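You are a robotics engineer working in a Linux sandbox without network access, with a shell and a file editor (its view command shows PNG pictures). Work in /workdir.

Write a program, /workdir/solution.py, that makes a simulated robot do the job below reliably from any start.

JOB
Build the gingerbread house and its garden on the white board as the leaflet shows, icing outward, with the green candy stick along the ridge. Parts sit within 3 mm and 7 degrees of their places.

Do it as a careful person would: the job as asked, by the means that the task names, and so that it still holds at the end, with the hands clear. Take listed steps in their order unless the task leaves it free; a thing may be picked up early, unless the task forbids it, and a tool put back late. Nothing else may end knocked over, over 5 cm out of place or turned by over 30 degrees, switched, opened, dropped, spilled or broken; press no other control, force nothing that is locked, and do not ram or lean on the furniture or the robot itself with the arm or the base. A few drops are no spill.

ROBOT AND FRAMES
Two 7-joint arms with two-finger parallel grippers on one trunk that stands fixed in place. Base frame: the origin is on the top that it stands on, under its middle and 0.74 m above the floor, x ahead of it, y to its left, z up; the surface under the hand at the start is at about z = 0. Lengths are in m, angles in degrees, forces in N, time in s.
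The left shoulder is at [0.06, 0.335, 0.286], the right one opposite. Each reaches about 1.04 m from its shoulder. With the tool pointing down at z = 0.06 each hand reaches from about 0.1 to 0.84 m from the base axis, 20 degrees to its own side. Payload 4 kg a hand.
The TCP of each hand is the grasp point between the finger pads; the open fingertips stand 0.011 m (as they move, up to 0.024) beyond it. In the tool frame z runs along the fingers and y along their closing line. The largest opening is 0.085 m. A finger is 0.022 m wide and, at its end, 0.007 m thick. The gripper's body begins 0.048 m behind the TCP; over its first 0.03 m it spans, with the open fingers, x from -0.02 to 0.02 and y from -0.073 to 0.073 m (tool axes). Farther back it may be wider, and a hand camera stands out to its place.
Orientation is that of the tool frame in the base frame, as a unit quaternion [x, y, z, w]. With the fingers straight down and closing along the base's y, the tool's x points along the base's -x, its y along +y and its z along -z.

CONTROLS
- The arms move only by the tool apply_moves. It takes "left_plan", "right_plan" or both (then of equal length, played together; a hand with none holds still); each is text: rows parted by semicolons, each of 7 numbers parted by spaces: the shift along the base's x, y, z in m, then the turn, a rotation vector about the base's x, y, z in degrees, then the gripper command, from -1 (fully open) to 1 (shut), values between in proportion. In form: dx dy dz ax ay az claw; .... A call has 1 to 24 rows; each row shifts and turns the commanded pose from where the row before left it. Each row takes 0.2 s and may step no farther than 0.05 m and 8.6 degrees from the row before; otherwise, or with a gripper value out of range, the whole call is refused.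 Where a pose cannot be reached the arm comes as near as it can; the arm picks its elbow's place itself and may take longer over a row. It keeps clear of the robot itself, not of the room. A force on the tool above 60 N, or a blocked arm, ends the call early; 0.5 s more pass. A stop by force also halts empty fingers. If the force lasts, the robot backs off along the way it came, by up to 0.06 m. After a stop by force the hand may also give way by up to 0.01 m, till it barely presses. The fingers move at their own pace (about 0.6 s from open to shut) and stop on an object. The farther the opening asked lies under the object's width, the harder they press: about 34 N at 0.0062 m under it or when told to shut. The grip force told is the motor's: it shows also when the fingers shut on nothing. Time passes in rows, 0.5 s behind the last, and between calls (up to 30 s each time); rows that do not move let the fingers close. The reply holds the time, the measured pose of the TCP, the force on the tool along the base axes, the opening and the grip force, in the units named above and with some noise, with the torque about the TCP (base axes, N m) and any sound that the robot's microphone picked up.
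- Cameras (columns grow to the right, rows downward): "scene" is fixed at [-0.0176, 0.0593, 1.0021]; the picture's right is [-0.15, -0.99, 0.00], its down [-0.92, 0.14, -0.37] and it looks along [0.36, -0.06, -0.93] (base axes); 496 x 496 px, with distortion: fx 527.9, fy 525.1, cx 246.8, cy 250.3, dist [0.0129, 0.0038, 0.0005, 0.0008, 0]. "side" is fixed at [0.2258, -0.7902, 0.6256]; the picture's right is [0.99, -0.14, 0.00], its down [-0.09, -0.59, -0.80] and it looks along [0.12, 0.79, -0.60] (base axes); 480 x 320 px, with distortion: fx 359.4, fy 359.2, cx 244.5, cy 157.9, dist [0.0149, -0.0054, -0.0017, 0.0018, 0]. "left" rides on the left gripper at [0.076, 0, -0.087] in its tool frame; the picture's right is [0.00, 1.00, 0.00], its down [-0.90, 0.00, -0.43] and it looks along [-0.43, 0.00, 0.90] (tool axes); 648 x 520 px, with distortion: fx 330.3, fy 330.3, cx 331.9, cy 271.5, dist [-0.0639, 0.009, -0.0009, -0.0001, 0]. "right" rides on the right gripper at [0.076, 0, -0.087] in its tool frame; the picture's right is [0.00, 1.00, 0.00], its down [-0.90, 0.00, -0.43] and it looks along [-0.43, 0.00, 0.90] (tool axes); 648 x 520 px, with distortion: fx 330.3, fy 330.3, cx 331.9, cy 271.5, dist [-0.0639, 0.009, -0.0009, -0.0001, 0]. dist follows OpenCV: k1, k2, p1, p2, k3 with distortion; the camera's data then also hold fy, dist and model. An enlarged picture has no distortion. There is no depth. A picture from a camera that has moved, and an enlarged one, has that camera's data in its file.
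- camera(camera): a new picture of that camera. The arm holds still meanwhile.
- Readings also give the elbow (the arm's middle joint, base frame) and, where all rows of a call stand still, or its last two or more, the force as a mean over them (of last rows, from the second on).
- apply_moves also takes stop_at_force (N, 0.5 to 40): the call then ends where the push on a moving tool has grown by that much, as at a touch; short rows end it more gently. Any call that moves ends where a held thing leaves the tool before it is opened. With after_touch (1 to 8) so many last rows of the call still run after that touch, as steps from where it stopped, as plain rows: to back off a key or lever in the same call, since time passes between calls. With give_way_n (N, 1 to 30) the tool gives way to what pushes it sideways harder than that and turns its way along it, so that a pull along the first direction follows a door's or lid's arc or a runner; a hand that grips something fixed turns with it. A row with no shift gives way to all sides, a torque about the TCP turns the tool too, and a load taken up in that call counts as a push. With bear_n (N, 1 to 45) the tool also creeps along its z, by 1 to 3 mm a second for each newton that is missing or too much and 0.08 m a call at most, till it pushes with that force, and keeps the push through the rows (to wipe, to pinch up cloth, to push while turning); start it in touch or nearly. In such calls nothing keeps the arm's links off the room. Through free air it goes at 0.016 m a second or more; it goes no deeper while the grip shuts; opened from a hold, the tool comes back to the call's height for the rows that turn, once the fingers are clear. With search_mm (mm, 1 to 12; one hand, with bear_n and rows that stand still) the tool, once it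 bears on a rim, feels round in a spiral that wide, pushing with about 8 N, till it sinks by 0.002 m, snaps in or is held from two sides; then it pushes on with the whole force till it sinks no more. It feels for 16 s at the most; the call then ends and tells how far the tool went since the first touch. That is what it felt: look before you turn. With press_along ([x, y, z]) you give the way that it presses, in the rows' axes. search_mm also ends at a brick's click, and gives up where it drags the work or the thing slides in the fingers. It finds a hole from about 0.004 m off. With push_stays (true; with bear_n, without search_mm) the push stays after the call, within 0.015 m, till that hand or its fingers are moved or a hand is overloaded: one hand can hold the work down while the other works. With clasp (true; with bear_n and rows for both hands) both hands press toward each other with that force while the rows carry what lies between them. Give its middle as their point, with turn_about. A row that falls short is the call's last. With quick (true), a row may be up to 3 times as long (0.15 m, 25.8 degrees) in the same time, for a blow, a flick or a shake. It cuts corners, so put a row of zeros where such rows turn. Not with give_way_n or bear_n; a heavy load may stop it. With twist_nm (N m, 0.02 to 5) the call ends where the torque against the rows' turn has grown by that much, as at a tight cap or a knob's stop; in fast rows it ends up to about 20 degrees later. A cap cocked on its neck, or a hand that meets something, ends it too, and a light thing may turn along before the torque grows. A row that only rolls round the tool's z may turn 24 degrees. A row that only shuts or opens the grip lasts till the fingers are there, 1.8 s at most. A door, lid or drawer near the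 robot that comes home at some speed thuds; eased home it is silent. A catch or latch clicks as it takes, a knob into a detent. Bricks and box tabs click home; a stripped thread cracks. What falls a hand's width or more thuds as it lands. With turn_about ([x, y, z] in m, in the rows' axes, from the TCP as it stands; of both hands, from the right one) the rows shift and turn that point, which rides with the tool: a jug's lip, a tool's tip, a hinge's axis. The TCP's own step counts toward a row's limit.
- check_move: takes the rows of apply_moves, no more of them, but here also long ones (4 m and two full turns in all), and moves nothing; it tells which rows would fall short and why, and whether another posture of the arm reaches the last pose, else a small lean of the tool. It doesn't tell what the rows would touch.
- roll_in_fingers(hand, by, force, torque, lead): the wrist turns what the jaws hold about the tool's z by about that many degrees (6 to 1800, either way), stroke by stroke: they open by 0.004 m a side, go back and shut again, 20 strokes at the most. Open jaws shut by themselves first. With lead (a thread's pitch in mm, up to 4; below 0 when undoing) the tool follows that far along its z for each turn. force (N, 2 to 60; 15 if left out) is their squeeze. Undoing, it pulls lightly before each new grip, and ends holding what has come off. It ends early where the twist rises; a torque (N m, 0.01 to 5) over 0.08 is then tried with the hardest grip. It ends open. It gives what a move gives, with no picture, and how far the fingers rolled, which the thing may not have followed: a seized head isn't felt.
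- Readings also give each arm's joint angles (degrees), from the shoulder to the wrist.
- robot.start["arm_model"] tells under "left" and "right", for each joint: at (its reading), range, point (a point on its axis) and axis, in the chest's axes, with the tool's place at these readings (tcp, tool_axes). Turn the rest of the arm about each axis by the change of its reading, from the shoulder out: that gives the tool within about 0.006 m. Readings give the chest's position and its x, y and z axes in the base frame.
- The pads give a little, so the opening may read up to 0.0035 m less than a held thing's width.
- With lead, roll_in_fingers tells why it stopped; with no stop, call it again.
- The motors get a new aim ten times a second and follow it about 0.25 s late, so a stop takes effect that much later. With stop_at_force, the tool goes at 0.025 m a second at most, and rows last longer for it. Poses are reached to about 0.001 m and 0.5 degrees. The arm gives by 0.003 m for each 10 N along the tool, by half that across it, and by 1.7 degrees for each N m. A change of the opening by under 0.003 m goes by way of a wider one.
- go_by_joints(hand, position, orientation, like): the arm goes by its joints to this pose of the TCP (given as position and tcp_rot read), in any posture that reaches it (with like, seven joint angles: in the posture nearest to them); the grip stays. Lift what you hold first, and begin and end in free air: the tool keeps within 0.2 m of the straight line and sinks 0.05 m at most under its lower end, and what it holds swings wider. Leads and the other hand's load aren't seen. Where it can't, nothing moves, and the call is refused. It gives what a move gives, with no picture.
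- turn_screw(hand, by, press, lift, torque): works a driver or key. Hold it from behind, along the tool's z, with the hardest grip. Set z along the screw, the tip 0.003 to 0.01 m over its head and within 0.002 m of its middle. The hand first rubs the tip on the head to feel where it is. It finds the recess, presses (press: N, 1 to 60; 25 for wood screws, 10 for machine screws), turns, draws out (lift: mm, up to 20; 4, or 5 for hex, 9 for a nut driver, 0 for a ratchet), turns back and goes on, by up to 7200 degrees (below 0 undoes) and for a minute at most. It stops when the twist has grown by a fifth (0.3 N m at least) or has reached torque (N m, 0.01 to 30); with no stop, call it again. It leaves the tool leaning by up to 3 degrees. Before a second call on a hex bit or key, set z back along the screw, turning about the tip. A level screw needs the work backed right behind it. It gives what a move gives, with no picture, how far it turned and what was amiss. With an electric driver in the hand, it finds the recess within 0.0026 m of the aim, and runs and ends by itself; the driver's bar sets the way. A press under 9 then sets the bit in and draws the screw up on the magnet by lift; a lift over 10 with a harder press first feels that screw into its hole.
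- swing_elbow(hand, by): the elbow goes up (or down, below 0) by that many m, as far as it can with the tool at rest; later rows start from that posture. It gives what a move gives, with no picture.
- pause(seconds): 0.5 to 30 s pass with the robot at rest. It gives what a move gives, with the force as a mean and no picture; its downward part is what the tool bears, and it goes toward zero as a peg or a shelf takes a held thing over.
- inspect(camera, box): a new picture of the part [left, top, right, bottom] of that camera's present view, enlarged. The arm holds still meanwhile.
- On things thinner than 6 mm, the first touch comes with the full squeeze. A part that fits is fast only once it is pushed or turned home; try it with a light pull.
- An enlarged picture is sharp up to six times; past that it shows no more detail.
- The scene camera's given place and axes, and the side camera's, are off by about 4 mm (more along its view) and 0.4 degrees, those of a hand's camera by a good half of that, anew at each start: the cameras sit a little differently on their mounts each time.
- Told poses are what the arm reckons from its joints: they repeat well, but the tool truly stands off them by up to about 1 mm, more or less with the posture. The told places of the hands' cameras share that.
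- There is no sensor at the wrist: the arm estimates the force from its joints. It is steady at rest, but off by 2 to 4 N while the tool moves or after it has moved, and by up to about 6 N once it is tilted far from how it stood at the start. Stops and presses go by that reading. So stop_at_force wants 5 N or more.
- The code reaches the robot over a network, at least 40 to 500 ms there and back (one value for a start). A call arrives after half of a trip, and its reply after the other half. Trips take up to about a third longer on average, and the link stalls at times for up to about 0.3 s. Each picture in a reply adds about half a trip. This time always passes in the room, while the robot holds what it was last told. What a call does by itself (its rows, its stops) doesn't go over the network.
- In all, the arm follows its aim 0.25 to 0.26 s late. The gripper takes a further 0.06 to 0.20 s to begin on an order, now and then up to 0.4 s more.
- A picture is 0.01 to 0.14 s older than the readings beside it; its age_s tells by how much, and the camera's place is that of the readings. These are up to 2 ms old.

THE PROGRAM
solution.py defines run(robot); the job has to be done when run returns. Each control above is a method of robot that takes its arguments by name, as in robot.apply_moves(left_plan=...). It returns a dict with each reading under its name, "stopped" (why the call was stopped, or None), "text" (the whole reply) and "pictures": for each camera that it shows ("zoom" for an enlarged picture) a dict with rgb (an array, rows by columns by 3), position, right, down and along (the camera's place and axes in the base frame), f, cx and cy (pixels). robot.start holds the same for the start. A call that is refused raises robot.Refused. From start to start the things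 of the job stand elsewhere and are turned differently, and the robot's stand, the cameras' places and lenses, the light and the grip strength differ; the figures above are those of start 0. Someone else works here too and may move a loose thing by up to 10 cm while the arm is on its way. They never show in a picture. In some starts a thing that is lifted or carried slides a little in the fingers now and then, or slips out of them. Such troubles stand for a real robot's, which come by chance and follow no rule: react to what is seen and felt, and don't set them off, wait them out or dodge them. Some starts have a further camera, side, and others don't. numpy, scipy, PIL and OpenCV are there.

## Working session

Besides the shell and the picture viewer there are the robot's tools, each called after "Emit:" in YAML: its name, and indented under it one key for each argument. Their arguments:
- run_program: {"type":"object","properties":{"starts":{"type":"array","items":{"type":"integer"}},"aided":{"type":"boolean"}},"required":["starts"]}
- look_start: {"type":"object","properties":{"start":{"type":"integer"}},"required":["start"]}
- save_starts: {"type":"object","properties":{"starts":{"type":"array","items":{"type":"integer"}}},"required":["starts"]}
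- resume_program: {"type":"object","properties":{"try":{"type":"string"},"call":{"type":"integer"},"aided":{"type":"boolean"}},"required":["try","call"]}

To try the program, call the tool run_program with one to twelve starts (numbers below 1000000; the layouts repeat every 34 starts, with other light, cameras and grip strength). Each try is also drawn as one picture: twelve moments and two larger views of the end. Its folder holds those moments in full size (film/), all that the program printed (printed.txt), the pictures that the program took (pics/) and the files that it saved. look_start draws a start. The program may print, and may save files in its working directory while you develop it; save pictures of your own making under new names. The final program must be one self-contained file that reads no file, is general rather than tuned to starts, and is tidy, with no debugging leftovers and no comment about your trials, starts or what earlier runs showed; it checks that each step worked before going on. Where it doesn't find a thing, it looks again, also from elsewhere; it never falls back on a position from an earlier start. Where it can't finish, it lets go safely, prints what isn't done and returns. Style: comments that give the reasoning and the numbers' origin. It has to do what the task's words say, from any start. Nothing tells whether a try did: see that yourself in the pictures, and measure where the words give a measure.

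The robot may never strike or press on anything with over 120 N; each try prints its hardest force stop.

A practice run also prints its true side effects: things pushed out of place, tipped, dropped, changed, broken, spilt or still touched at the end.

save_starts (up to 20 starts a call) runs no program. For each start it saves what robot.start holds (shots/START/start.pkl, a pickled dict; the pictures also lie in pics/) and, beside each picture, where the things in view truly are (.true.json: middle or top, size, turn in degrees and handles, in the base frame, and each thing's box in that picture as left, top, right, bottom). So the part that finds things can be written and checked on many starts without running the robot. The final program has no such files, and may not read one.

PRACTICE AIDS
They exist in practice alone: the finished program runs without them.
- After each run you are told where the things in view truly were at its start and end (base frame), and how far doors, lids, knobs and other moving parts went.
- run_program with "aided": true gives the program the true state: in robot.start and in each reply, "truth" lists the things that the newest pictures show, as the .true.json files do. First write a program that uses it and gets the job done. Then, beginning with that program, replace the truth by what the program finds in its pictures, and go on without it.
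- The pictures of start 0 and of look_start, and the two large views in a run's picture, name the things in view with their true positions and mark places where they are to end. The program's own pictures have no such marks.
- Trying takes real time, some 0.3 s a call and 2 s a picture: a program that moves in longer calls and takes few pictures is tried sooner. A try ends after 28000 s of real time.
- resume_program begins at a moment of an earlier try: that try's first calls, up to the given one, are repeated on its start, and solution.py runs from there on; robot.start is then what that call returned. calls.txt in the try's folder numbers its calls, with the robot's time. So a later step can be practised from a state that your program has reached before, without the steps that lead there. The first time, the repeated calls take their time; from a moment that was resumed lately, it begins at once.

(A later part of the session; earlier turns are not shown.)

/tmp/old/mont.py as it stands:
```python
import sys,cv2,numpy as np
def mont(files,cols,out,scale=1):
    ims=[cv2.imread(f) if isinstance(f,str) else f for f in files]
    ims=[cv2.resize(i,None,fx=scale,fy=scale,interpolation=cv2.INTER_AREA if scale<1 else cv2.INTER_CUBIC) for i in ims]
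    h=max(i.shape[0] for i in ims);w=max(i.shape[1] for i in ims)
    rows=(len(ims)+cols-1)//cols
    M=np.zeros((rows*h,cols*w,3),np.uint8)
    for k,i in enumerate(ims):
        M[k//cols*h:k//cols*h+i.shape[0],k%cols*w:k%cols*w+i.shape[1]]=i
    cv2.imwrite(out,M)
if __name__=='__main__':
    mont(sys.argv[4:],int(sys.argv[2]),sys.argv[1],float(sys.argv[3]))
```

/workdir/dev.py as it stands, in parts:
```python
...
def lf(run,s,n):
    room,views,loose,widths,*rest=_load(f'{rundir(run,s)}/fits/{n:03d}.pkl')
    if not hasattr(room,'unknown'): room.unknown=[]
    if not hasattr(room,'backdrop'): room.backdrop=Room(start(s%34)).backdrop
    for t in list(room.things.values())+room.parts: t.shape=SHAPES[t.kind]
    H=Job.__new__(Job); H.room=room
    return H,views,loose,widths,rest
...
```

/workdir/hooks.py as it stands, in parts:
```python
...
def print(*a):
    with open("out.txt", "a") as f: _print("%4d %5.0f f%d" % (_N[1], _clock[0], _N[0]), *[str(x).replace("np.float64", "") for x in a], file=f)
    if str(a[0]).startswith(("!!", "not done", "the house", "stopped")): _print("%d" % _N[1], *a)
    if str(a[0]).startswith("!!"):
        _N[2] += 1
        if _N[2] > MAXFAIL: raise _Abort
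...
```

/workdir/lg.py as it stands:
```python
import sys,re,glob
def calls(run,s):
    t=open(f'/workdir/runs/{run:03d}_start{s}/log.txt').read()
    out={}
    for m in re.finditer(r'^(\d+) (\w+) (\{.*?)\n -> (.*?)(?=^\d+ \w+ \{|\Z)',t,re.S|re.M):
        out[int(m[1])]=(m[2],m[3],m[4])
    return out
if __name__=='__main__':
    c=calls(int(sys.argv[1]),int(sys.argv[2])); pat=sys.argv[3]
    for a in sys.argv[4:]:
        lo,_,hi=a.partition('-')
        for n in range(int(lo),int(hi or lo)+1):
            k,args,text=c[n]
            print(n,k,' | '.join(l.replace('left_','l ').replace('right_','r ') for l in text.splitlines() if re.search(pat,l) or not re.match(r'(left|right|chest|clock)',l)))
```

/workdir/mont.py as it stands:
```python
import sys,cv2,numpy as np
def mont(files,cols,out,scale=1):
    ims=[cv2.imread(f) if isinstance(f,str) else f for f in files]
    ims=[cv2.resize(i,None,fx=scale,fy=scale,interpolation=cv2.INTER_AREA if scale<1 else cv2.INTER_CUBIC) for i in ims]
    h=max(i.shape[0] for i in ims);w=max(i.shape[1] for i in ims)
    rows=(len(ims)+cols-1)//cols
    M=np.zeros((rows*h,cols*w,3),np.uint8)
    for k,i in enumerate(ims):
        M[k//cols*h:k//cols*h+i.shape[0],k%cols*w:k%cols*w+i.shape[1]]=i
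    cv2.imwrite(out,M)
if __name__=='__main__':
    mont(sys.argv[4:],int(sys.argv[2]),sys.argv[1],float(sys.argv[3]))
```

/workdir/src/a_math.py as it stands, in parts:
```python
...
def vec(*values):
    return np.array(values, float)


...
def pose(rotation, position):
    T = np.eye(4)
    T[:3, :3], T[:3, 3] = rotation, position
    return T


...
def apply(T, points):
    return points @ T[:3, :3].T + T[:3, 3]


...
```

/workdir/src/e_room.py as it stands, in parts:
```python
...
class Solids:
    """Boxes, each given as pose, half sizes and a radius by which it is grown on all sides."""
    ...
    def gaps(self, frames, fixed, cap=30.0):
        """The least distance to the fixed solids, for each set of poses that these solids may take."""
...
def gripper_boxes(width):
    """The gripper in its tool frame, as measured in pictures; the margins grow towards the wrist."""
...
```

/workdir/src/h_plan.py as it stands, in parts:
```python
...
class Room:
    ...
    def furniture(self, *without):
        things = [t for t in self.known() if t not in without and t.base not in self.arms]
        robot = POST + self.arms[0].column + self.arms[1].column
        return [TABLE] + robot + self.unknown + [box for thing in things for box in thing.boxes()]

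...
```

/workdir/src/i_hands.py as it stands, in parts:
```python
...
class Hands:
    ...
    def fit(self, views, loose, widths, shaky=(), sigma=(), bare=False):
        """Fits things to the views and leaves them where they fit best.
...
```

```bash
cd /workdir && for f in runs/0{29,30,31,32}_start*/out.txt; do g=$(grep -E " grip (5|26) " $f | awk '{printf "%s:%s>%s/%s ", $1,$5,$7,$8}'); [ -n "$g" ] && echo $f $g; done; python mont.py v/a.jpg 3 0.55 runs/032_start128/fits/{151,155,175}.jpg runs/032_start107/fits/148.jpg; ls runs/032_start128/; python lg.py 32 107 'right_(ft|position|torque)' 407-410 | cut -c1-400
```

```text
runs/030_start102/out.txt 367:26>24.8/17.9
runs/030_start108/out.txt 416:26>24.4/7.4 442:26>24.9/9.0
runs/030_start111/out.txt 437:26>24.3/9.1
runs/030_start115/out.txt 442:26>24.7/18.4
runs/032_start109/out.txt 504:5>4.4/17.7
runs/032_start111/out.txt 468:26>24.3/8.8
runs/032_start112/out.txt 364:26>23.9/12.4
runs/032_start114/out.txt 419:5>4.3/19.9
runs/032_start126/out.txt 614:5>4.5/23.8
runs/032_start128/out.txt 401:26>24.4/16.1 433:5>4.1/30.3
calls.txt
film
film.png
fits
log.txt
out.txt
pics
printed.txt
solution.py
state
407 camera taken
408 apply_moves r position: [0.1249, -0.4093, 0.0256] | r ft_force: [4.3, -2.3, 1.9] | r torque: [0.47, 0.72, -0.49]
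409 apply_moves r position: [0.1238, -0.4089, 0.0242] | r ft_force: [4.5, -2.0, 2.8] | r torque: [0.38, 0.53, -0.32] | stopped in row 3 (right hand): the force on the tool changed by as much as was asked; the commanded pose now lies on the row's line, as far along as the tool got
410 apply_moves r position: [0.1715, -0.4091, 0.0601] | r ft_force: [2.4, -0.9, 0.4] | r torque: [0.41, 0.64, -0.61]
```

View /workdir/v/a.jpg

```text
read_image /workdir/v/a.jpg failed: ret.returncode=1, ret.stderr=b'convert: the picture is 4812x858 pixels; each side may be at most 4096\n'
```

```bash
cd /workdir && python mont.py v/a.jpg 1 0.55 runs/032_start128/fits/{155,175}.jpg && python mont.py v/b.jpg 2 0.7 runs/032_start128/fits/151.jpg runs/032_start107/fits/148.jpg; python -c "
import cv2
for n in 'ab':
    im=cv2.imread(f'v/{n}.jpg'); s=min(1,1400/im.shape[1]); cv2.imwrite(f'v/{n}.jpg',cv2.resize(im,None,fx=s,fy=s,interpolation=cv2.INTER_AREA)); print(im.shape)"
```

```text
(858, 1604, 3)
(546, 1360, 3)
```

View /workdir/v/a.jpg

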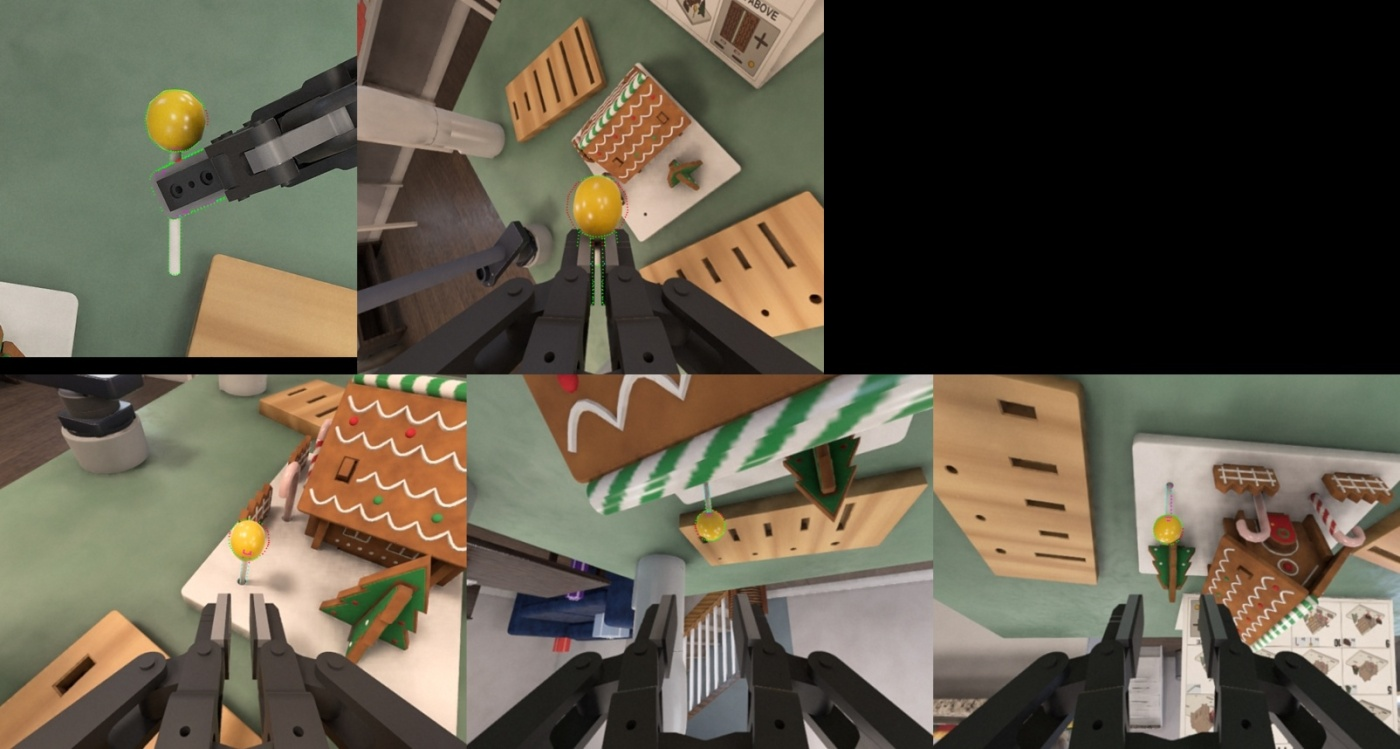

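View /workdir/v/b.jpg

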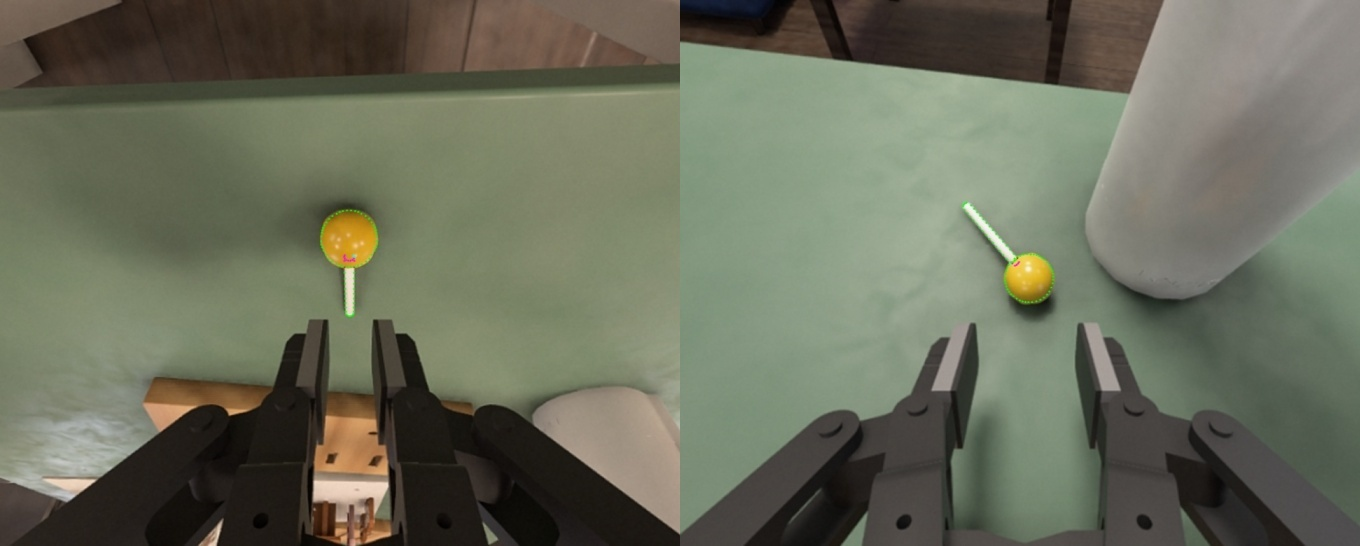

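```bash
cd /workdir && export OMP_NUM_THREADS=1 && cat > t69.py <<'E'
from dev import *
H,views,loose,w,rest=lf(32,107,148); room=H.room; arm=room.arms[1]; part=loose[0][0]
print(part.T, arm.T, arm.chain.shoulder, arm.width)
H.fit(views,loose,w); print(part.T[:3,3], apply(part.T,vec(0,0,67)))
T=pose(arm.T[:3,:3],vec(123.8,-408.9,24.2)+arm.bias); print('bias',arm.bias)
names=['table','post0','post1','post2','colL','shL','colR','shR']
B=gripper_boxes(arm.width)
for n,b in zip(names,room.furniture(part)):
    g=[Solids([x]).gaps((T@x[0])[None],Solids([b]))[0] for x in B]; print(n,np.round(g))
E
python t69.py; grep -A1 "^409 " runs/032_start107/log.txt | cut -c1-400; python lg.py 32 107 'right_(joint|elbow)' 408-409
```

```text
[[  -0.12    0.61    0.78   54.49]
 [  -0.09   -0.79    0.6  -450.24]
 [   0.99    0.      0.15    2.28]
 [   0.      0.      0.      1.  ]] [[  -0.6    -0.06   -0.8   172.53]
 [  -0.1     0.99    0.01 -410.61]
 [   0.79    0.09   -0.6    60.27]
 [   0.      0.      0.      1.  ]] [  60.14 -335.49  286.  ] 36.7
[  54.51 -449.6     0.35] [ 106.76 -408.71    9.65]
bias [ 1.7   0.29 -0.2 ]
table [30. 30. 18. 30. 30. 30.  5.  5. 10. 29. 30. 17. 30.  1.  1.  5. 22. 30. 14. 24.]
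post0 [30. 30. 30. 30. 30. 30. 30. 30. 30. 30. 30. 30. 30. 30. 30. 30. 30. 30. 30. 30.]
post1 [30. 30. 30. 30. 30. 30. 30. 30. 30. 30. 30. 30. 30. 30. 30. 30. 30. 30. 30. 30.]
post2 [30. 30. 30. 30. 30. 30. 30. 30. 30. 30. 30. 30. 30. 30. 30. 30. 30. 30. 30. 30.]
colL [30. 30. 30. 30. 30. 30. 30. 30. 30. 30. 30. 30. 30. 30. 30. 30. 30. 30. 30. 30.]
shL [30. 30. 30. 30. 30. 30. 30. 30. 30. 30. 30. 30. 30. 30. 30. 30. 30. 30. 30. 30.]
colR [30. 30. 30. 30. 30. 30. 14. 13. 12. 24. 30. 26. 27. 30. 30. 30. 30. 30. 30. 30.]
shR [30. 30. 30. 30. 30. 30. 30. 30. 30. 30. 30. 30. 30. 30. 30. 30. 30. 30. 30. 30.]
409 apply_moves {'right_plan': '-0.00151 0.00009 -0.00148 -0.14524 -0.00146 0.09968 0.14353;-0.00151 0.00009 -0.00148 -0.14524 -0.00146 0.09968 0.14353;-0.00151 0.00009 -0.00148 -0.14524 -0.00146 0.09968 0.14353', 'stop_at_force': 10}
 -> clock: 835.1
408 apply_moves r joint angles: [-0.6, 57.1, 19.0, 129.0, -1.5, 47.6, -153.9] | r elbow: [0.4139, -0.3388, 0.5128]
409 apply_moves r joint angles: [0.2, 57.3, 19.3, 129.5, -1.8, 46.9, -154.4] | r elbow: [0.4151, -0.3339, 0.5109] | stopped in row 3 (right hand): the force on the tool changed by as much as was asked; the commanded pose now lies on the row's line, as far along as the tool got
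```

```bash
cd /workdir && grep -H "slipped out" runs/0{27,28,29,30,31,32}_start*/out.txt 2>/dev/null | cut -c1-150; echo; grep -H "sound" runs/0{29,30,31,32}_start*/out.txt | cut -c1-200 | head -30; awk '$1>=425 && $1<=445' runs/032_start113/out.txt | cut -c1-170; python lg.py 32 113 '(left|right)_(position|gripper|grasp)' 432-436 | cut -c1-400
```

```text
runs/029_start101/out.txt: 133   264 f43 !! door: it slipped out of the fingers
runs/029_start104/out.txt: 260   533 f97 !! left roof: it slipped out of the fingers
runs/029_start105/out.txt: 139   279 f51 !! door: it slipped out of the fingers
runs/029_start107/out.txt: 161   361 f55 !! door: it slipped out of the fingers
runs/030_start112/out.txt: 410   740 f154 !! right cane: it slipped out of the fingers
runs/030_start113/out.txt: 296   497 f94 !! candy stick: it slipped out of the fingers
runs/030_start114/out.txt: 205   384 f64 !! door: it slipped out of the fingers
runs/032_start104/out.txt: 233   484 f132 !! door: it slipped out of the fingers
runs/032_start113/out.txt: 435   723 f155 !! left cane: it slipped out of the fingers
runs/032_start122/out.txt: 200   392 f97 !! door: it slipped out of the fingers

 429   711 f153   refit small rack 0.98 1109 [-0.6 -0.6  0.2 -0.  -0.1 -0.1]
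 429   711 f154   refit small rack 0.98 1109 [ 0.1  0.   0.  -0.   0.1  0. ]
 429   711 f155   refit cane 0.95 196 [-0.1  0.   0.   0.2  0.5  2.6]
 431   716 f155  at [0.9 0.3 0.2 0.2 0.4 0. ]
 432   718 f155  grip 30.4 24.4 30.0 16.4
 435   723 f155 !! left cane: it slipped out of the fingers
 442   740 f155 over board 0.94 0.94 [4. 1.]
 442   740 f155 over large rack 1.0 1.0 [4. 0.]
 442   740 f155 over small rack 0.98 0.97 [6. 0.]
 442   740 f155 over leaflet 1.0 0.7 [55.  0.]
 443   740 f156 !! left cane: it can't be found
 443   740 f156 not done: left cane, right cane, lollipop
 443   740 f156 real 1301 cpu 76
432 apply_moves l position: [0.2729, -0.4013, 0.0829] | l gripper_width: 0.03 | l grasp_force: 16.4 | r position: [0.0138, -0.6062, 0.4494] | r gripper_width: 0.0168 | r grasp_force: 0.0
433 apply_moves l position: [0.2727, -0.4011, 0.1226] | l gripper_width: 0.03 | l grasp_force: 16.4 | r position: [0.0138, -0.6062, 0.4494] | r gripper_width: 0.0168 | r grasp_force: 0.1
434 check_move every row is in reach
435 apply_moves l position: [0.2649, -0.3353, 0.1457] | l gripper_width: 0.024 | l grasp_force: 0.1 | r position: [0.0139, -0.6062, 0.4494] | r gripper_width: 0.0168 | r grasp_force: 0.0 | stopped in row 15 (left hand): the held thing left the tool; the commanded pose is now the measured one
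436 check_move every row is in reach
```

```bash
cd /workdir && for s in 110 116 122; do echo == $s; grep -n -B14 -A3 -m1 "!!" runs/032_start$s/out.txt | cut -d- -f2- | cut -c1-170; done; echo; for s in 104 107 109 110 111 112 113 114 116 122 126 128; do echo "$s: $(grep '!!' runs/032_start$s/out.txt | awk '{$2="";$3="";$4="";print}' | cut -c1-62 | tr '\n' '|')"; done
```

```text
== 110
 151   258 f61   line [0.  0.8 0. ] [ 1.   0.6 -0. ]
 153   259 f62  slide 0.99 224 [-0.   0.4 -1.  -0.5  0.1 -0. ]
 155   261 f62  in -1.4 [ 0.9  0.5  1.4 -0.1 -0.1  0.3]
 155   261 f64  slide 0.98 215 [ 0.  -0.4  6.2 -4.4  0.1  0.1]
 158   264 f65   refit small rack 1.0 578 [-0.1 -0.   0.1  0.2 -0.1  0. ]
 158   264 f66   refit door 0.16 272 [-0.2  0.1 -0.  -0.7 -0.   0. ]
 166   285 f67   refit small rack 0.95 559 [-2.6 -3.   0.1 -0.2  0.2 -0.2]
 166   285 f68   refit door 0.25 405 [-3.9  2.9  1.5  0.7 12.2 -3.7]
 166   285 f69   refit door 0.26 512 [ 1.4  3.2 -1.4 12.5  3.9 16. ]
 166   285 f70   refit door 0.34 427 [ 2.5 -3.2 -9.5 -3.4  8.7  7.2]
 169   293 f71   refit small rack 1.0 1175 [-2.1 -1.5  1.  -0.2  0.4 -0.3]
 169   293 f72   refit door 0.27 772 [-5.3  1.2 -2.9 -0.2  7.6 -4. ]
 169   293 f73   refit door 0.24 886 [ 1.2  1.6  0.1 10.7  5.5  7.8]
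 169   293 f74   refit door 0.21 827 [-1.3 -5.1 -4.7 -4.8 17.1 -5.6]
104: 169   293 f74 !! door: it isn't where it was let go
 174   302 f74 over board 0.98 0.99 [5. 1.]
 174   302 f74 over large rack 0.81 0.82 [4. 1.]
 174   302 f74 over small rack 0.83 0.84 [5. 0.]
== 116
 318   546 f116   line [0.  0.8 0. ] [-0.3 -0.3  0. ]
 320   547 f117  slide 1.0 101 [ 0.  -0.   1.9  2.4 -0.1  0.3]
 322   549 f117  in -1.0 [-0.1 -0.8  1.   0.1  0.2 -0.2]
 322   549 f118  slide 1 41 [ 0. -0.  0.  0. -0.  0.]
 325   552 f119   refit board 1.0 210 [-0.4 -0.6 -0.3  0.1  0.1 -0.1]
 325   552 f120   refit fence 0.08 127 [ 0.1 -0.1  0.   0.2  0.  -0. ]
 329   560 f121   refit board 1.0 715 [ 1.4  0.1  1.  -0.4 -0.4 -0.3]
 329   560 f122   refit fence 0.12 309 [ 0.3 -3.9 -0.2  1.5  1.7 -2.6]
 329   560 f123   refit fence 0.21 352 [ 0.8 -0.5 -2.5  0.9  2.1 -1.9]
 329   560 f124   refit fence 0.25 367 [ 8.5 -3.6  0.1 -9.4  9.  -3.4]
 336   581 f125   refit board 0.6 218 [ 2.4 -1.9  0.4 -0.2 -0.7  1.7]
 336   581 f126   refit fence 0.13 405 [-1.7 -0.8 -4.7  5.5  3.7  5.7]
 336   581 f127   refit fence 0.2 551 [ 0.2 -1.  -2.9 -2.8 -3.9  1.4]
 336   581 f128   refit fence 0.29 701 [  2.2 -10.7  -9.   -8.3  -0.9   0.3]
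221: 336   581 f128 !! left fence: it isn't where it was let go
 342   594 f128 over board 0.96 0.97 [3. 1.]
 342   594 f128 over large rack 1.0 1.0 [3. 1.]
 342   594 f128 over small rack 1.0 1.0 [3. 0.]
== 122
 154   304 f69   refit door gable 1.0 159 [ 0.1 -0.4  0.  -0.1  0.   0. ]
 154   304 f69  verify 1 [ 0.1 -0.3  0.  -0.1  0.   0. ]
 154   304 f69  verify 1 [ 0.1 -0.3  0.  -0.1  0.   0. ]
 154   304 f69 plan door 6.8 [('leave', 'left', 'a slot of the large rack'), ('take', 'right', 'a slot of the large rack'), ('leave', 'right', 'door')] 32 [ 0.   -0.26 -0
 162   330 f70   refit small rack 1.0 933 [ 4.2 -0.4 -1.1  0.2 -0.1  0.4]
 162   330 f71   refit small rack 1.0 931 [-0.1  0.1  0.1  0.  -0.   0.1]
 162   330 f72   refit door 0.98 133 [ 0.3  0.1 -0.  -1.3  0.  -0. ]
 164   336 f72  at [-0.7  0.2 -0.9 -0.1  0.3 -0.1]
 165   337 f72  grip 32 30.0 31.3 2.9
 169   344 f73   refit large rack 1.0 1480 [-1.   0.5 -0.2  0.2 -0.4  0.1]
 169   344 f74   refit large rack 1.0 1485 [-0.  -0.1  0.1  0.1 -0.1 -0. ]
 169   344 f75  slide 1.0 137 [-0.1 -1.  -0.8 -0.9  0.1 -0. ]
 174   351 f75   line [0 0 0] [-0.4  0.  -0.1]
 176   352 f80  slide 0.84 111 [ 0.1  1.  -1.9  5.  -0.1 -0. ]
97: 178   355 f80 !! door: it didn't go in
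 183   362 f81   fingers [  1.   161.96]
 183   362 f82   refit door 0.75 192 [-0.4 -0.4 -0.6  1.2  4.9  1.7]
 183   362 f83   refit door 0.75 194 [-0.  -0.   0.  -0.1 -0.   0.3]

104: 153    door: it has slid in the fingers|162    door: it has slid in the fingers|171    door: it has slid in the fingers|213    door: it has slid in the fingers|221    door: it has slid in the fingers|230    door: it has slid in the fingers|233    door: it slipped out of the fingers|240    door: it can't be found|
107: 410    lollipop: the fingers didn't get there: stopped in row |416    lollipop: no arm can take it to its place|
109: 180    door: it didn't go in|383    left fence: it has shifted too far in the fingers|
110: 169    door: it isn't where it was let go|175    door: it can't be found|
111: 176    door: it didn't go in|
112: 
113: 352    left fence: it has shifted too far in the fingers|435    left cane: it slipped out of the fingers|443    left cane: it can't be found|
114: 
116: 336    left fence: it isn't where it was let go|343    left fence: it can't be found|
122: 178    door: it didn't go in|200    door: it slipped out of the fingers|208    door: it can't be found|
126: 85    right wall: it has slid in the fingers|257    right roof: it has slid in the fingers|
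128: 441    lollipop: it has slid in the fingers|
```

```bash
cd /workdir && awk '$1>=126 && $1<=155' runs/032_start110/out.txt | cut -c1-150; echo; awk '$1>=290 && $1<=322' runs/032_start116/out.txt | cut -c1-150; echo;  awk '$1>=183 && $1<=200' runs/032_start122/out.txt | cut -c1-150; cat mont.py
```

```text
 126   222 f46   refit small rack 1.0 446 [ 0.8  2.6 -3.5  0.   0.   0.2]
 126   222 f47   refit small rack 1.0 446 [-0.1  0.1  0.3 -0.   0.1 -0.1]
 126   222 f48   refit door 0.89 256 [ 0.3  0.1 -0.   0.4  0.   0. ]
 128   228 f48  at [-0.5 -0.   0.1  0.3 -0.2 -0.2]
 130   230 f48  grip 32 30.0 29.9 0.2
 132   232 f48  grip 32 29.2 29.7 1.6
 137   242 f49   refit small rack 1.0 641 [-0.4  0.7  0.   0.2 -0.1 -0. ]
 137   242 f50   refit small rack 1.0 638 [0.2 0.2 0.1 0.  0.  0.1]
 137   242 f55  slide 0.92 233 [ 0.1  1.7 -2.3 -0.1  0.2  0.3]
 142   249 f55   line [0 0 0] [-0.2 -0.4  0.1]
 144   250 f60  slide 0.93 173 [ 0.1  1.1 -2.1 -0.7  0.1  0.1]
 146   252 f61  slide 0.96 252 [ 0.   1.2 -1.1  0.8  0.1 -0. ]
 151   258 f61   line [0.  0.8 0. ] [ 1.   0.6 -0. ]
 153   259 f62  slide 0.99 224 [-0.   0.4 -1.  -0.5  0.1 -0. ]
 155   261 f62  in -1.4 [ 0.9  0.5  1.4 -0.1 -0.1  0.3]
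 155   261 f64  slide 0.98 215 [ 0.  -0.4  6.2 -4.4  0.1  0.1]

 290   508 f104   refit board 1.0 418 [-0.1  0.2  0.  -0.  -0.  -0. ]
 290   508 f105   refit stick 1.0 163 [-0.2 -1.5  0.5 -0.1  0.  -0.1]
 290   508 f105  verify 1 [-0.1 -1.5  0.4 -0.1  0.  -0.1]
 290   508 f105  verify 1 [-0.1 -1.5  0.4 -0.1  0.  -0.1]
 290   508 f105 plan left fence 1.5 [('leave', 'left', 'left fence')] 56 [ 0.  0. -1.] [ 0.  0. 10.]
 294   516 f106   refit small rack 1.0 654 [-1.2  1.  -0.1  0.1  0.1 -0.2]
 294   516 f107   refit small rack 1.0 656 [-0.1  0.1 -0.   0.   0.   0.1]
 294   516 f108   refit fence 0.91 136 [ 0.3  0.1 -0.  -1.   0.   0.1]
 296   521 f108  at [-0.3  0.  -0.4  0.1 -0.1  0.3]
 297   522 f108  grip 56 54.0 51.5 20.9
 298   525 f108  paused 54.8 1.6
 300   526 f109   refit fence 1.0 96 [-2.1 -0.1  3.1  0.1 -0.5  0. ]
 304   531 f110   refit board 1.0 308 [ 0.6  0.7 -0.8  0.2  0.  -0. ]
 304   531 f111   refit board 1.0 320 [-0.1  0.2 -0.1  0.  -0.   0.1]
 304   531 f112  slide 1.0 174 [-0.  -1.3 -2.4 -0.3 -0.1 -0. ]
 309   537 f112   line [0 0 0] [ 0.  -0.   0.1]
 311   538 f113  slide 1.0 115 [ 0.1 -0.5  0.2  0.5 -0.3  0.1]
 313   540 f113  in -1.6 [ 0.4  0.2  1.6  0.  -0.2  0.1]
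 313   540 f115  slide 0.96 130 [ 0.   0.4 10.4  5.9 -0.2  0.5]
 315   542 f116  slide 0.99 177 [-0.1 -1.2 -1.1  0.5 -0.1 -0.5]
 318   546 f116   line [0.  0.8 0. ] [-0.3 -0.3  0. ]
 320   547 f117  slide 1.0 101 [ 0.  -0.   1.9  2.4 -0.1  0.3]
 322   549 f117  in -1.0 [-0.1 -0.8  1.   0.1  0.2 -0.2]
 322   549 f118  slide 1 41 [ 0. -0.  0.  0. -0.  0.]

 183   362 f81   fingers [  1.   161.96]
 183   362 f82   refit door 0.75 192 [-0.4 -0.4 -0.6  1.2  4.9  1.7]
 183   362 f83   refit door 0.75 194 [-0.  -0.   0.  -0.1 -0.   0.3]
 183   362 f84   refit door 0.7 201 [ 0.1 -0.5 -0.3  0.9 -0.1 -0.9]
 187   366 f85   fingers [  1.   106.91]
 187   366 f86   refit door 0.79 195 [-0.4 -0.4 -0.6  1.1  4.9  1.7]
 187   366 f87   refit door 0.82 196 [-0.  -0.   0.1 -0.3  0.1  0.6]
 187   366 f88   refit door 0.76 203 [ 0.1 -0.5 -0.2  0.8  0.  -0.7]
 187   366 f88  measured [-1.9 -0.6 -0.2  1.7  5.   1.6]
 187   366 f88 plan door 7.8 [('leave', 'left', 'a slot of the board'), ('take', 'left', 'a slot of the board'), ('leave', 'left', 'door')] 31.3 [ 0.0
 191   382 f89   refit board 1.0 520 [-0.5 -0.8 -0.5 -0.4 -0.1 -0.2]
 191   382 f92  slide 0.97 138 [ 0.3 -1.7 -2.4 -4.2 -0.2  0.2]
 194   387 f92   line [0.  0.8 0. ] [-0.2  0.   0.3]
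 196   388 f95  slide 0.95 119 [ 0.2 -0.8  0.6 -0.5 -0.   0.2]
 198   390 f95  in -1.8 [-0.6  0.5  1.8 -0.1 -0.2 -0.1]
 198   390 f96  slide 0.96 99 [-0.  -1.1  9.9 -2.3  0.3  0.4]
 200   392 f97   refit door 0.29 104 [ 2.1 -1.8 -1.7  5.3  1.1  2.2]
 200   392 f97 !! door: it slipped out of the fingers
import sys,cv2,numpy as np
def mont(files,cols,out,scale=1):
    ims=[cv2.imread(f) if isinstance(f,str) else f for f in files]
    ims=[cv2.resize(i,None,fx=scale,fy=scale,interpolation=cv2.INTER_AREA if scale<1 else cv2.INTER_CUBIC) for i in ims]
    h=max(i.shape[0] for i in ims);w=max(i.shape[1] for i in ims)
    rows=(len(ims)+cols-1)//cols
    M=np.zeros((rows*h,cols*w,3),np.uint8)
    for k,i in enumerate(ims):
        M[k//cols*h:k//cols*h+i.shape[0],k%cols*w:k%cols*w+i.shape[1]]=i
    cv2.imwrite(out,M)
if __name__=='__main__':
    mont(sys.argv[4:],int(sys.argv[2]),sys.argv[1],float(sys.argv[3]))
```

```bash
cd /workdir && cat > raw.py <<'E'
"""raw.py out cols run:start:fit[:x0,y0,x1,y1] ... : plain pictures of fits"""
from dev import *
ims=[]
for a in sys.argv[3:]:
    p=a.split(':'); H,views,*_=lf(int(p[0]),int(p[1]),int(p[2])); im=views[0].rgb[:,:,::-1].astype(np.uint8)
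    x0,y0,x1,y1=map(int,p[3].split(',')) if len(p)>3 else (180,120,480,420)
    w=1400//int(sys.argv[2]); im=cv2.resize(im[y0:y1,x0:x1],(w,w*(y1-y0)//(x1-x0)),interpolation=cv2.INTER_CUBIC)
    cv2.putText(im,':'.join(p[1:3]),(5,20),0,0.6,(255,255,0),2); ims.append(im)
c=int(sys.argv[2]); h=max(i.shape[0] for i in ims); ims=[cv2.copyMakeBorder(i,0,h-i.shape[0],0,0,0) for i in ims]
ims+=[ims[0]*0]*(-len(ims)%c)
cv2.imwrite(sys.argv[1],np.vstack([np.hstack(ims[k:k+c]) for k in range(0,len(ims),c)]))
E
python raw.py v/a.jpg 4 32:110:58 32:110:62 32:110:64 32:110:65 32:116:116 32:116:117 32:116:118 32:116:119 32:122:75 32:122:80
```

```text
(no output)
```

View /workdir/v/a.jpg

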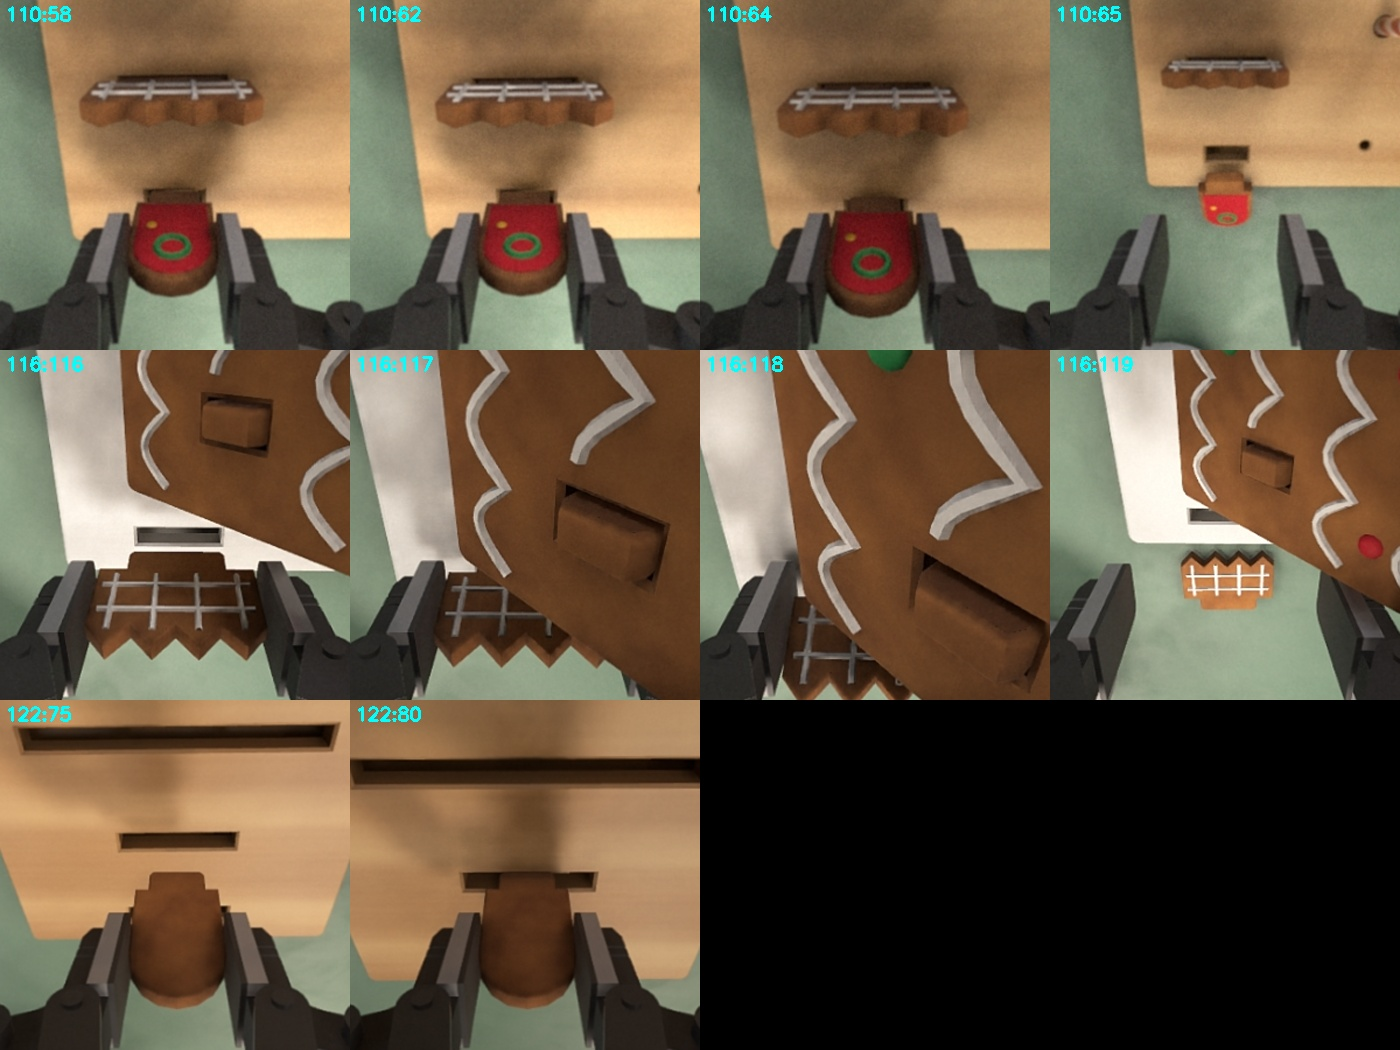

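```bash
cd /workdir && for s in 107 109 111 112 113 114 126 128; do echo == $s; grep -E " (slide|line|in|grip (32|56)|!!|measured) " runs/032_start$s/out.txt | awk '/grip (32|56)/{on=1} on{print} /grip 6/{on=0}' | awk '/ grip /{n=0} /slide|grip|!!|measured/{print; n=2; next} n>0{print; n--}' | cut -c1-100 | head -34; done
```

```text
== 107
 143   306 f55  grip 32 30.0 31.2 3.6
 148   319 f58  slide 1.0 224 [ 0.2  1.1 -1.   0.9 -0.2  0.1]
 151   324 f58   line [0 0 0] [ 0.2 -0.1  0.3]
 153   326 f59  slide 0.99 217 [-0.   1.   0.1  1.4  0.  -0. ]
 155   328 f59  in 0.4 [ 0.1  0.2 -0.3  0.   0.5  0.3]
 155   328 f60  slide 1.0 205 [-0.   0.9  0.   0.8  0.   0.1]
 179   376 f67   line [0 0 0] [ 0.  -0.5 -0.5]
 181   378 f67  in -0.3 [ 0.3 -0.2  0.3 -0.3  0.   0.1]
 410   837 f148 !! lollipop: the fingers didn't get there: stopped in row 3 (right hand): the force 
 416   847 f148 !! lollipop: no arm can take it to its place
== 109
 208   397 f90  grip 32 30.0 31.1 2.4
 212   402 f93  slide 1.0 207 [ 0.1  0.5 -0.7 -0.4 -0.2  0.1]
 217   408 f93   line [0 0 0] [ 0.7 -0.3  0.6]
 219   409 f94  slide 0.99 209 [-0.   1.3 -0.2  2.2  0.1  0.1]
 221   411 f94  in -0.5 [-0.1  1.   0.6 -0.2 -0.1  0. ]
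 221   411 f95  slide 0.99 190 [ 0.1  1.4  0.8  2.2 -0.1  0. ]
 250   462 f103   line [0 0 0] [-0.2  0.1  0.1]
 252   464 f103  in 0.0 [-0.4  0.5 -0.  -0.1  0.2 -0. ]
 356   644 f143  grip 56 54.0 55.1 1.3
 358   647 f143  grip 56 53.2 54.8 3.0
 363   656 f146  slide 1.0 173 [ 0.1 -1.7 -2.2 -0.5  0.   0.1]
 368   662 f146   line [0 0 0] [ 0.3  0.2 -0.2]
 370   663 f147  slide 1.0 111 [ 0.2 -0.5  1.1  1.3 -0.3  0.1]
 372   664 f147  in -0.7 [ 0.2  0.8  0.7 -0.2 -0.1 -0.1]
 372   664 f149  slide 0.98 140 [ 0.2  0.4  9.1  6.7 -0.4  0.2]
 374   667 f150  slide 1.0 185 [ 0.1 -0.8 -0.6  2.3 -0.4 -0.2]
 379   672 f150   line [0.  0.8 0. ] [ 0.2  0.2 -0.5]
 381   674 f151  slide 0.99 127 [ 0.2 -0.6  2.7  3.  -0.6 -0.1]
 383   676 f152  slide 1.0 170 [-0.1 -0.7 -1.   2.  -0.2  0.4]
 383   676 f152 !! left fence: it has shifted too far in the fingers
 393   698 f154  slide 1.0 154 [-0.1 -0.5 -0.9  2.5 -0.1  0.1]
 398   704 f154   line [ 0.  -0.8  0. ] [ 0.3  0.2 -0.2]
 400   706 f155  slide 1.0 112 [-0.2 -0.3 -0.3  1.  -0.1  0.4]
 402   707 f155  in -1.0 [-0.2 -1.3  1.  -0.  -0.2  0.1]
 402   707 f156  slide 0.98 109 [-0.   0.2  1.   3.3  0.   0.7]
 423   739 f164   line [0 0 0] [0.8 0.4 0.8]
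 425   740 f164  in 0.4 [-0.7 -0.3 -0.3 -0.2 -0.1 -0.1]
 509   909 f199  measured [ 0.6  0.4 -2.2  0.  -0.1  0.1]
 517   922 f202   line [0 0 0] [ 0.2 -0.  -0.3]
 519   924 f202  in 2.6 [-0.1  0.5 -2.4 -0.4 -0.5 -0.4]
== 111
 143   290 f48  grip 32 30.0 31.2 3.2
 147   298 f51  slide 1.0 198 [ 0.1  0.3 -0.2 -0.1  0.1  0.3]
 150   303 f51   line [0 0 0] [-0.3 -0.1  0.4]
 152   304 f52  slide 0.99 200 [0.1 0.4 0.  0.6 0.2 0.2]
 154   306 f52  in 5.2 [ 0.   0.1 -5.2 -0.2  0.1  0.1]
 154   306 f53  slide 1.0 199 [ 0.1  0.4 -0.2  0.6  0.3  0.1]
 156   308 f54  slide 1.0 200 [ 0.1  0.4 -0.3  0.3  0.2  0.3]
 161   313 f54   line [0.  0.8 0. ] [ 0.8 -0.2  0.4]
 163   315 f55  slide 1.0 208 [ 0.1 -0.3  0.4 -1.6  0.   0.2]
 165   316 f55  in 6.3 [-1.2  0.4 -6.3  0.2  0.3 -0.2]
 165   316 f56  slide 0.99 208 [ 0.1 -0.4  0.5 -1.9  0.2  0.1]
 167   318 f57  slide 1.0 208 [ 0.1 -0.5  0.3 -2.5  0.  -0. ]
 172   324 f57   line [ 0.  -0.8  0. ] [-0.6 -0.4 -0.3]
 174   325 f58  slide 0.99 237 [ 0.2 -0.4  3.3 -3.   0.   0.3]
 176   327 f58 !! door: it didn't go in
 188   362 f61  slide 0.99 296 [ 0.   0.8 -0.2 -0.1 -0.1 -0.1]
 191   367 f61   line [0 0 0] [-0.3  0.  -0.7]
 193   368 f62  slide 1.0 269 [ 0.1  0.8 -0.1  0.1 -0.2 -0.2]
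 195   370 f62  in -0.5 [-0.2 -0.   0.6  0.4  0.   0.1]
 195   370 f63  slide 1.0 266 [ 0.1  0.7 -0.1  0.2 -0.2 -0.3]
 210   405 f68  grip 32 30.0 31.2 3.0
 214   411 f71  slide 1.0 203 [ 0.1  0.6 -0.   1.1 -0.3  0.1]
 219   417 f71   line [0 0 0] [ 0.8 -0.3 -0.3]
 221   418 f72  slide 1.0 196 [ 0.1  0.5  0.1  0.7 -0.3  0.1]
 223   420 f72  in 0.2 [-0.1  0.6 -0.1  0.2  0.3  0.3]
 223   420 f73  slide 0.98 191 [0.1 0.3 0.6 0.2 0.1 0.2]
 249   470 f81   line [0 0 0] [-0.   0.4  0.3]
 251   472 f81  in -0.1 [ 0.2  0.2  0.1 -0.2  0.  -0.1]
 473   879 f164  measured [ 1.4 -0.3 -0.1 -0.7  0.1  1.6]
 480   895 f167   line [0 0 0] [ 0.1  0.2 -0.5]
 482   898 f167  in 3.1 [ 0.5 -0.3 -3.2  0.2  0.2  0.2]
== 112
 132   241 f48  grip 32 30.0 31.3 4.3
 138   256 f51  slide 0.99 208 [ 0.   1.   0.   0.5 -0.2 -0. ]
 143   262 f51   line [0 0 0] [-0.5 -0.8  0. ]
 145   263 f52  slide 0.99 204 [ 0.   0.8  0.3  0.5 -0.   0. ]
 147   264 f52  in 0.3 [ 0.4  0.1 -0.2  0.3 -0.   0.2]
 147   264 f53  slide 0.99 192 [-0.   0.8  0.2 -0.3  0.1  0.3]
 166   294 f61   line [0 0 0] [-0.4 -0.7  0.1]
 168   296 f61  in -0.1 [ 0.6  0.5  0.1  0.2 -0.1 -0.1]
 266   453 f103  grip 56 54.0 53.9 5.5
 271   462 f106  slide 0.96 164 [-0.   1.3 -1.8  0.8 -0.  -0.4]
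 274   466 f106   line [0 0 0] [0.2 0.4 0.7]
 276   468 f107  slide 0.98 102 [-0.   0.9 -0.8  0.7 -0.   0.4]
 278   469 f107  in -0.8 [ 0.1  0.2  0.8  0.4 -0.1  0.2]
 278   469 f110  slide 0.96 100 [-0.   1.5 -1.2  2.   0.   0.5]
 302   512 f117   line [0 0 0] [-0.4 -0.3  0.2]
 304   513 f117  in -0.4 [ 0.5 -0.5  0.3  0.2 -0.1  0. ]
 369   641 f143  measured [ 1.6  0.7 -2.6 -2.  -1.   0.2]
 378   658 f146   line [0 0 0] [ 0.2 -0.2  0.3]
 380   659 f146  in 14.9 [  0.5  -0.4 -14.8  -0.3   0.2  -0.3]
== 113
 158   281 f62  grip 32 30.0 31.2 2.8
 162   289 f65  slide 1.0 215 [ 0.1  0.7 -0.8  0.5  0.1  0.2]
 165   293 f65   line [0 0 0] [-0.2 -0.1 -0.6]
 167   295 f66  slide 1.0 203 [ 0.   0.6 -0.7  0.2  0.2  0.4]
 169   296 f66  in -0.6 [0.  0.2 0.6 0.2 0.3 0.1]
 169   296 f67  slide 0.99 194 [0.  0.9 1.2 1.5 0.2 0. ]
 198   332 f75   line [0 0 0] [0.5 0.  0.2]
 200   334 f75  in -0.8 [ 0.2  0.3  0.8  0.1  0.  -0.1]
 327   560 f115  grip 56 54.0 54.8 1.8
 331   566 f118  slide 1.0 174 [-0.1 -1.6 -5.8 -1.1  0.2 -0.1]
 336   571 f118   line [0 0 0] [-1.  -0.9  0.2]
 338   572 f119  slide 1.0 150 [-0.1 -0.4  0.3  1.2  0.2  0.2]
 341   575 f119  in -0.0 [ 0.1  0.3  0.   0.3 -0.1  0.1]
 341   575 f121  slide 0.99 167 [-0.1 -0.   7.9  5.5  0.3  0.1]
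 343   577 f122  slide 0.99 151 [-0.1 -0.3 -0.3  1.8  0.3 -0.1]
 346   581 f122   line [0.  0.8 0. ] [-0.1  0.5 -0.1]
 348   582 f123  slide 0.99 147 [-0.  -0.1  1.7  1.9  0.1 -0.1]
 350   584 f123  in -1.8 [-0.6  0.4  1.8 -0.2 -0.2 -0.1]
 350   584 f125  slide 0.99 149 [-0.1  0.7 10.6  6.   0.1  0.3]
 352   586 f126  slide 0.99 159 [-0.1 -0.7 -0.5  1.2  0.3 -0.3]
 352   586 f126 !! left fence: it has shifted too far in the fingers
 363   616 f129  slide 0.96 205 [ 0.1 -0.7 -0.6  1.3  0.  -0.3]
 366   620 f129   line [ 0.  -0.8  0. ] [-0.2  0.  -0.1]
 368   622 f130  slide 0.99 157 [ 0.1 -1.  -0.5  0.4  0.  -0.3]
 370   623 f130  in -1.2 [ 1.4 -0.1  1.2  0.2 -0.1  0.1]
 370   623 f131  slide 0.99 156 [-0.  -0.2 -0.5  1.9  0.1  0.1]
 380   635 f136  grip 56 54.0 55.2 1.7
 385   646 f139  slide 0.98 186 [-0.1 -1.5 -7.8 -0.7  0.1 -0.3]
 388   650 f139   line [0 0 0] [-0.3  0.3 -0. ]
 390   651 f140  slide 1.0 136 [ 0.2 -0.5 -1.   2.5 -0.2  0.3]
 393   653 f140  in -0.4 [ 0.4  1.2  0.4  0.2 -0.3 -0. ]
 393   653 f141  slide 0.98 118 [-0.1 -1.1  4.5 -0.  -0.1 -0.6]
 419   691 f149   line [0 0 0] [ 0.   0.1 -0.8]
 421   693 f149  in -0.7 [ 0.1  0.1  0.8 -0.1 -0.2 -0.1]
== 114
 163   330 f57  grip 32 30.0 31.3 2.9
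 167   337 f60  slide 0.99 211 [ 0.2  0.4 -0.1  0.2 -0.5 -0.2]
 170   342 f60   line [0 0 0] [-0.1  0.4 -1. ]
 172   343 f61  slide 1.0 209 [ 0.1  0.4  0.3  1.1 -0.3  0. ]
 174   344 f61  in 5.9 [-0.3  0.4 -6.   0.1  0.4 -0.2]
 174   344 f62  slide 0.99 210 [ 0.2  0.7 -0.   1.8  0.   0.2]
 176   346 f63  slide 1.0 212 [0.1 0.5 0.  1.2 0.1 0.1]
 179   350 f63   line [0.  0.8 0. ] [-0.2  0.  -0.1]
 181   352 f64  slide 1.0 211 [0.1 0.3 0.2 0.7 0.2 0. ]
 183   353 f64  in 7.0 [-0.2 -0.3 -7.   0.   0.2  0.1]
 183   353 f65  slide 1.0 214 [0.1 0.2 0.2 0.3 0.2 0.1]
 185   356 f66  slide 1.0 212 [ 0.1 -0.3  0.2 -1.6  0.   0. ]
 190   361 f66   line [ 0.  -0.8  0. ] [ 0.4 -0.4  0.1]
 192   362 f67  slide 0.99 217 [0.2 0.5 0.9 1.3 0.1 0.2]
 194   364 f67  in -0.6 [ 0.3  0.7  0.7 -0.2 -0.2 -0.1]
 194   364 f68  slide 0.99 193 [ 0.1  0.8  1.1  1.8 -0.3 -0. ]
 213   393 f76   line [0 0 0] [ 0.3 -0.2  0.6]
 215   394 f76  in -0.1 [-0.1  0.1  0.1  0.2  0.3  0.2]
 425   758 f161  measured [ 1.6  0.1 -2.  -0.  -0.  -0.1]
 432   775 f164   line [0 0 0] [ 0.1 -0.   0.2]
 434   777 f164  in 2.4 [-0.  -0.  -2.3 -0.3 -0.2  0. ]
== 126
 180   403 f92  grip 32 30.0 31.1 2.4
 185   416 f94  slide 1.0 209 [ 0.1  0.2 -0.7 -0.2  0.   0.1]
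 188   421 f94   line [0 0 0] [ 0.3  0.  -0.3]
 190   423 f95  slide 0.98 199 [ 0.1  0.4 -0.6  0.3 -0.   0.1]
 192   425 f95  in -0.8 [-0.7 -0.1  0.9 -0.3  0.3  0.3]
 192   425 f96  slide 0.97 195 [ 0.1 -0.1  1.5 -1.  -0.2  0. ]
 215   466 f104   line [0 0 0] [0.8 0.2 0.9]
 217   469 f104  in 0.1 [-0.4  0.4 -0.1 -0.2  0.2  0.4]
 257   557 f120 !! right roof: it has slid in the fingers
 262   566 f124  measured [-1.9  1.5  1.7 -2.2 -0.1  0. ]
 269   583 f126   line [0 0 0] [-0.4  0.1 -0.2]
 271   585 f126  in -1.3 [ 0.2 -1.5  0.5  0.1  0.2 -0.2]
 569  1227 f239  measured [-1.7 -0.1  2.5  0.   0.9 -0.1]
 576  1248 f242   line [0 0 0] [-0.2  0.1  0.3]
 578  1251 f242  in -0.2 [-0.   0.7  0.2 -0.   0.1  0.2]
 621  1354 f259  measured [ 0.9  0.  -1.6 -0.  -0.8 -0. ]
 630  1376 f262   line [0 0 0] [-0.2 -0.2  0. ]
 632  1378 f262  in 0.7 [-0.2 -0.4 -0.7 -0.2  0.1  0.1]
== 128
 157   295 f57  grip 32 30.0 31.1 3.6
 162   308 f59  slide 1.0 222 [ 0.1  0.9 -0.6 -0.2 -0.3 -0.2]
 167   314 f59   line [0 0 0] [-0.2  0.3 -0.3]
 169   315 f60  slide 1.0 216 [ 0.1  0.9 -0.1  0.7 -0.2  0. ]
 171   317 f60  in 0.5 [ 0.3 -0.3 -0.5 -0.1  0.2 -0.2]
 171   317 f61  slide 0.99 205 [ 0.1  1.1  0.1  0.8 -0.2 -0. ]
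 198   366 f69   line [0 0 0] [-0.   0.4 -0.1]
 200   367 f69  in 0.3 [ 0.5 -0.2 -0.3 -0.   0.1  0.2]
 407   763 f147  measured [-0.1  0.4  1.2  3.3 -1.4 -0. ]
 413   776 f148   line [0 0 0] [0.4 0.2 1. ]
 415   777 f148  in -0.3 [ 0.8 -0.6  0.6 -0.3  0.1  0. ]
 438   826 f155  measured [ 0.7 -0.1 -2.3  0.  -0.7  0.1]
 441   831 f158 !! lollipop: it has slid in the fingers
 445   836 f162  measured [-0.2  0.1  0.2  0.  -0.5  0.1]
 453   847 f165   line [0 0 0] [ 0.1 -0.1 -0.8]
 455   850 f165  in 1.7 [ 0.3  0.1 -1.7  0.1 -0.  -0.1]
```

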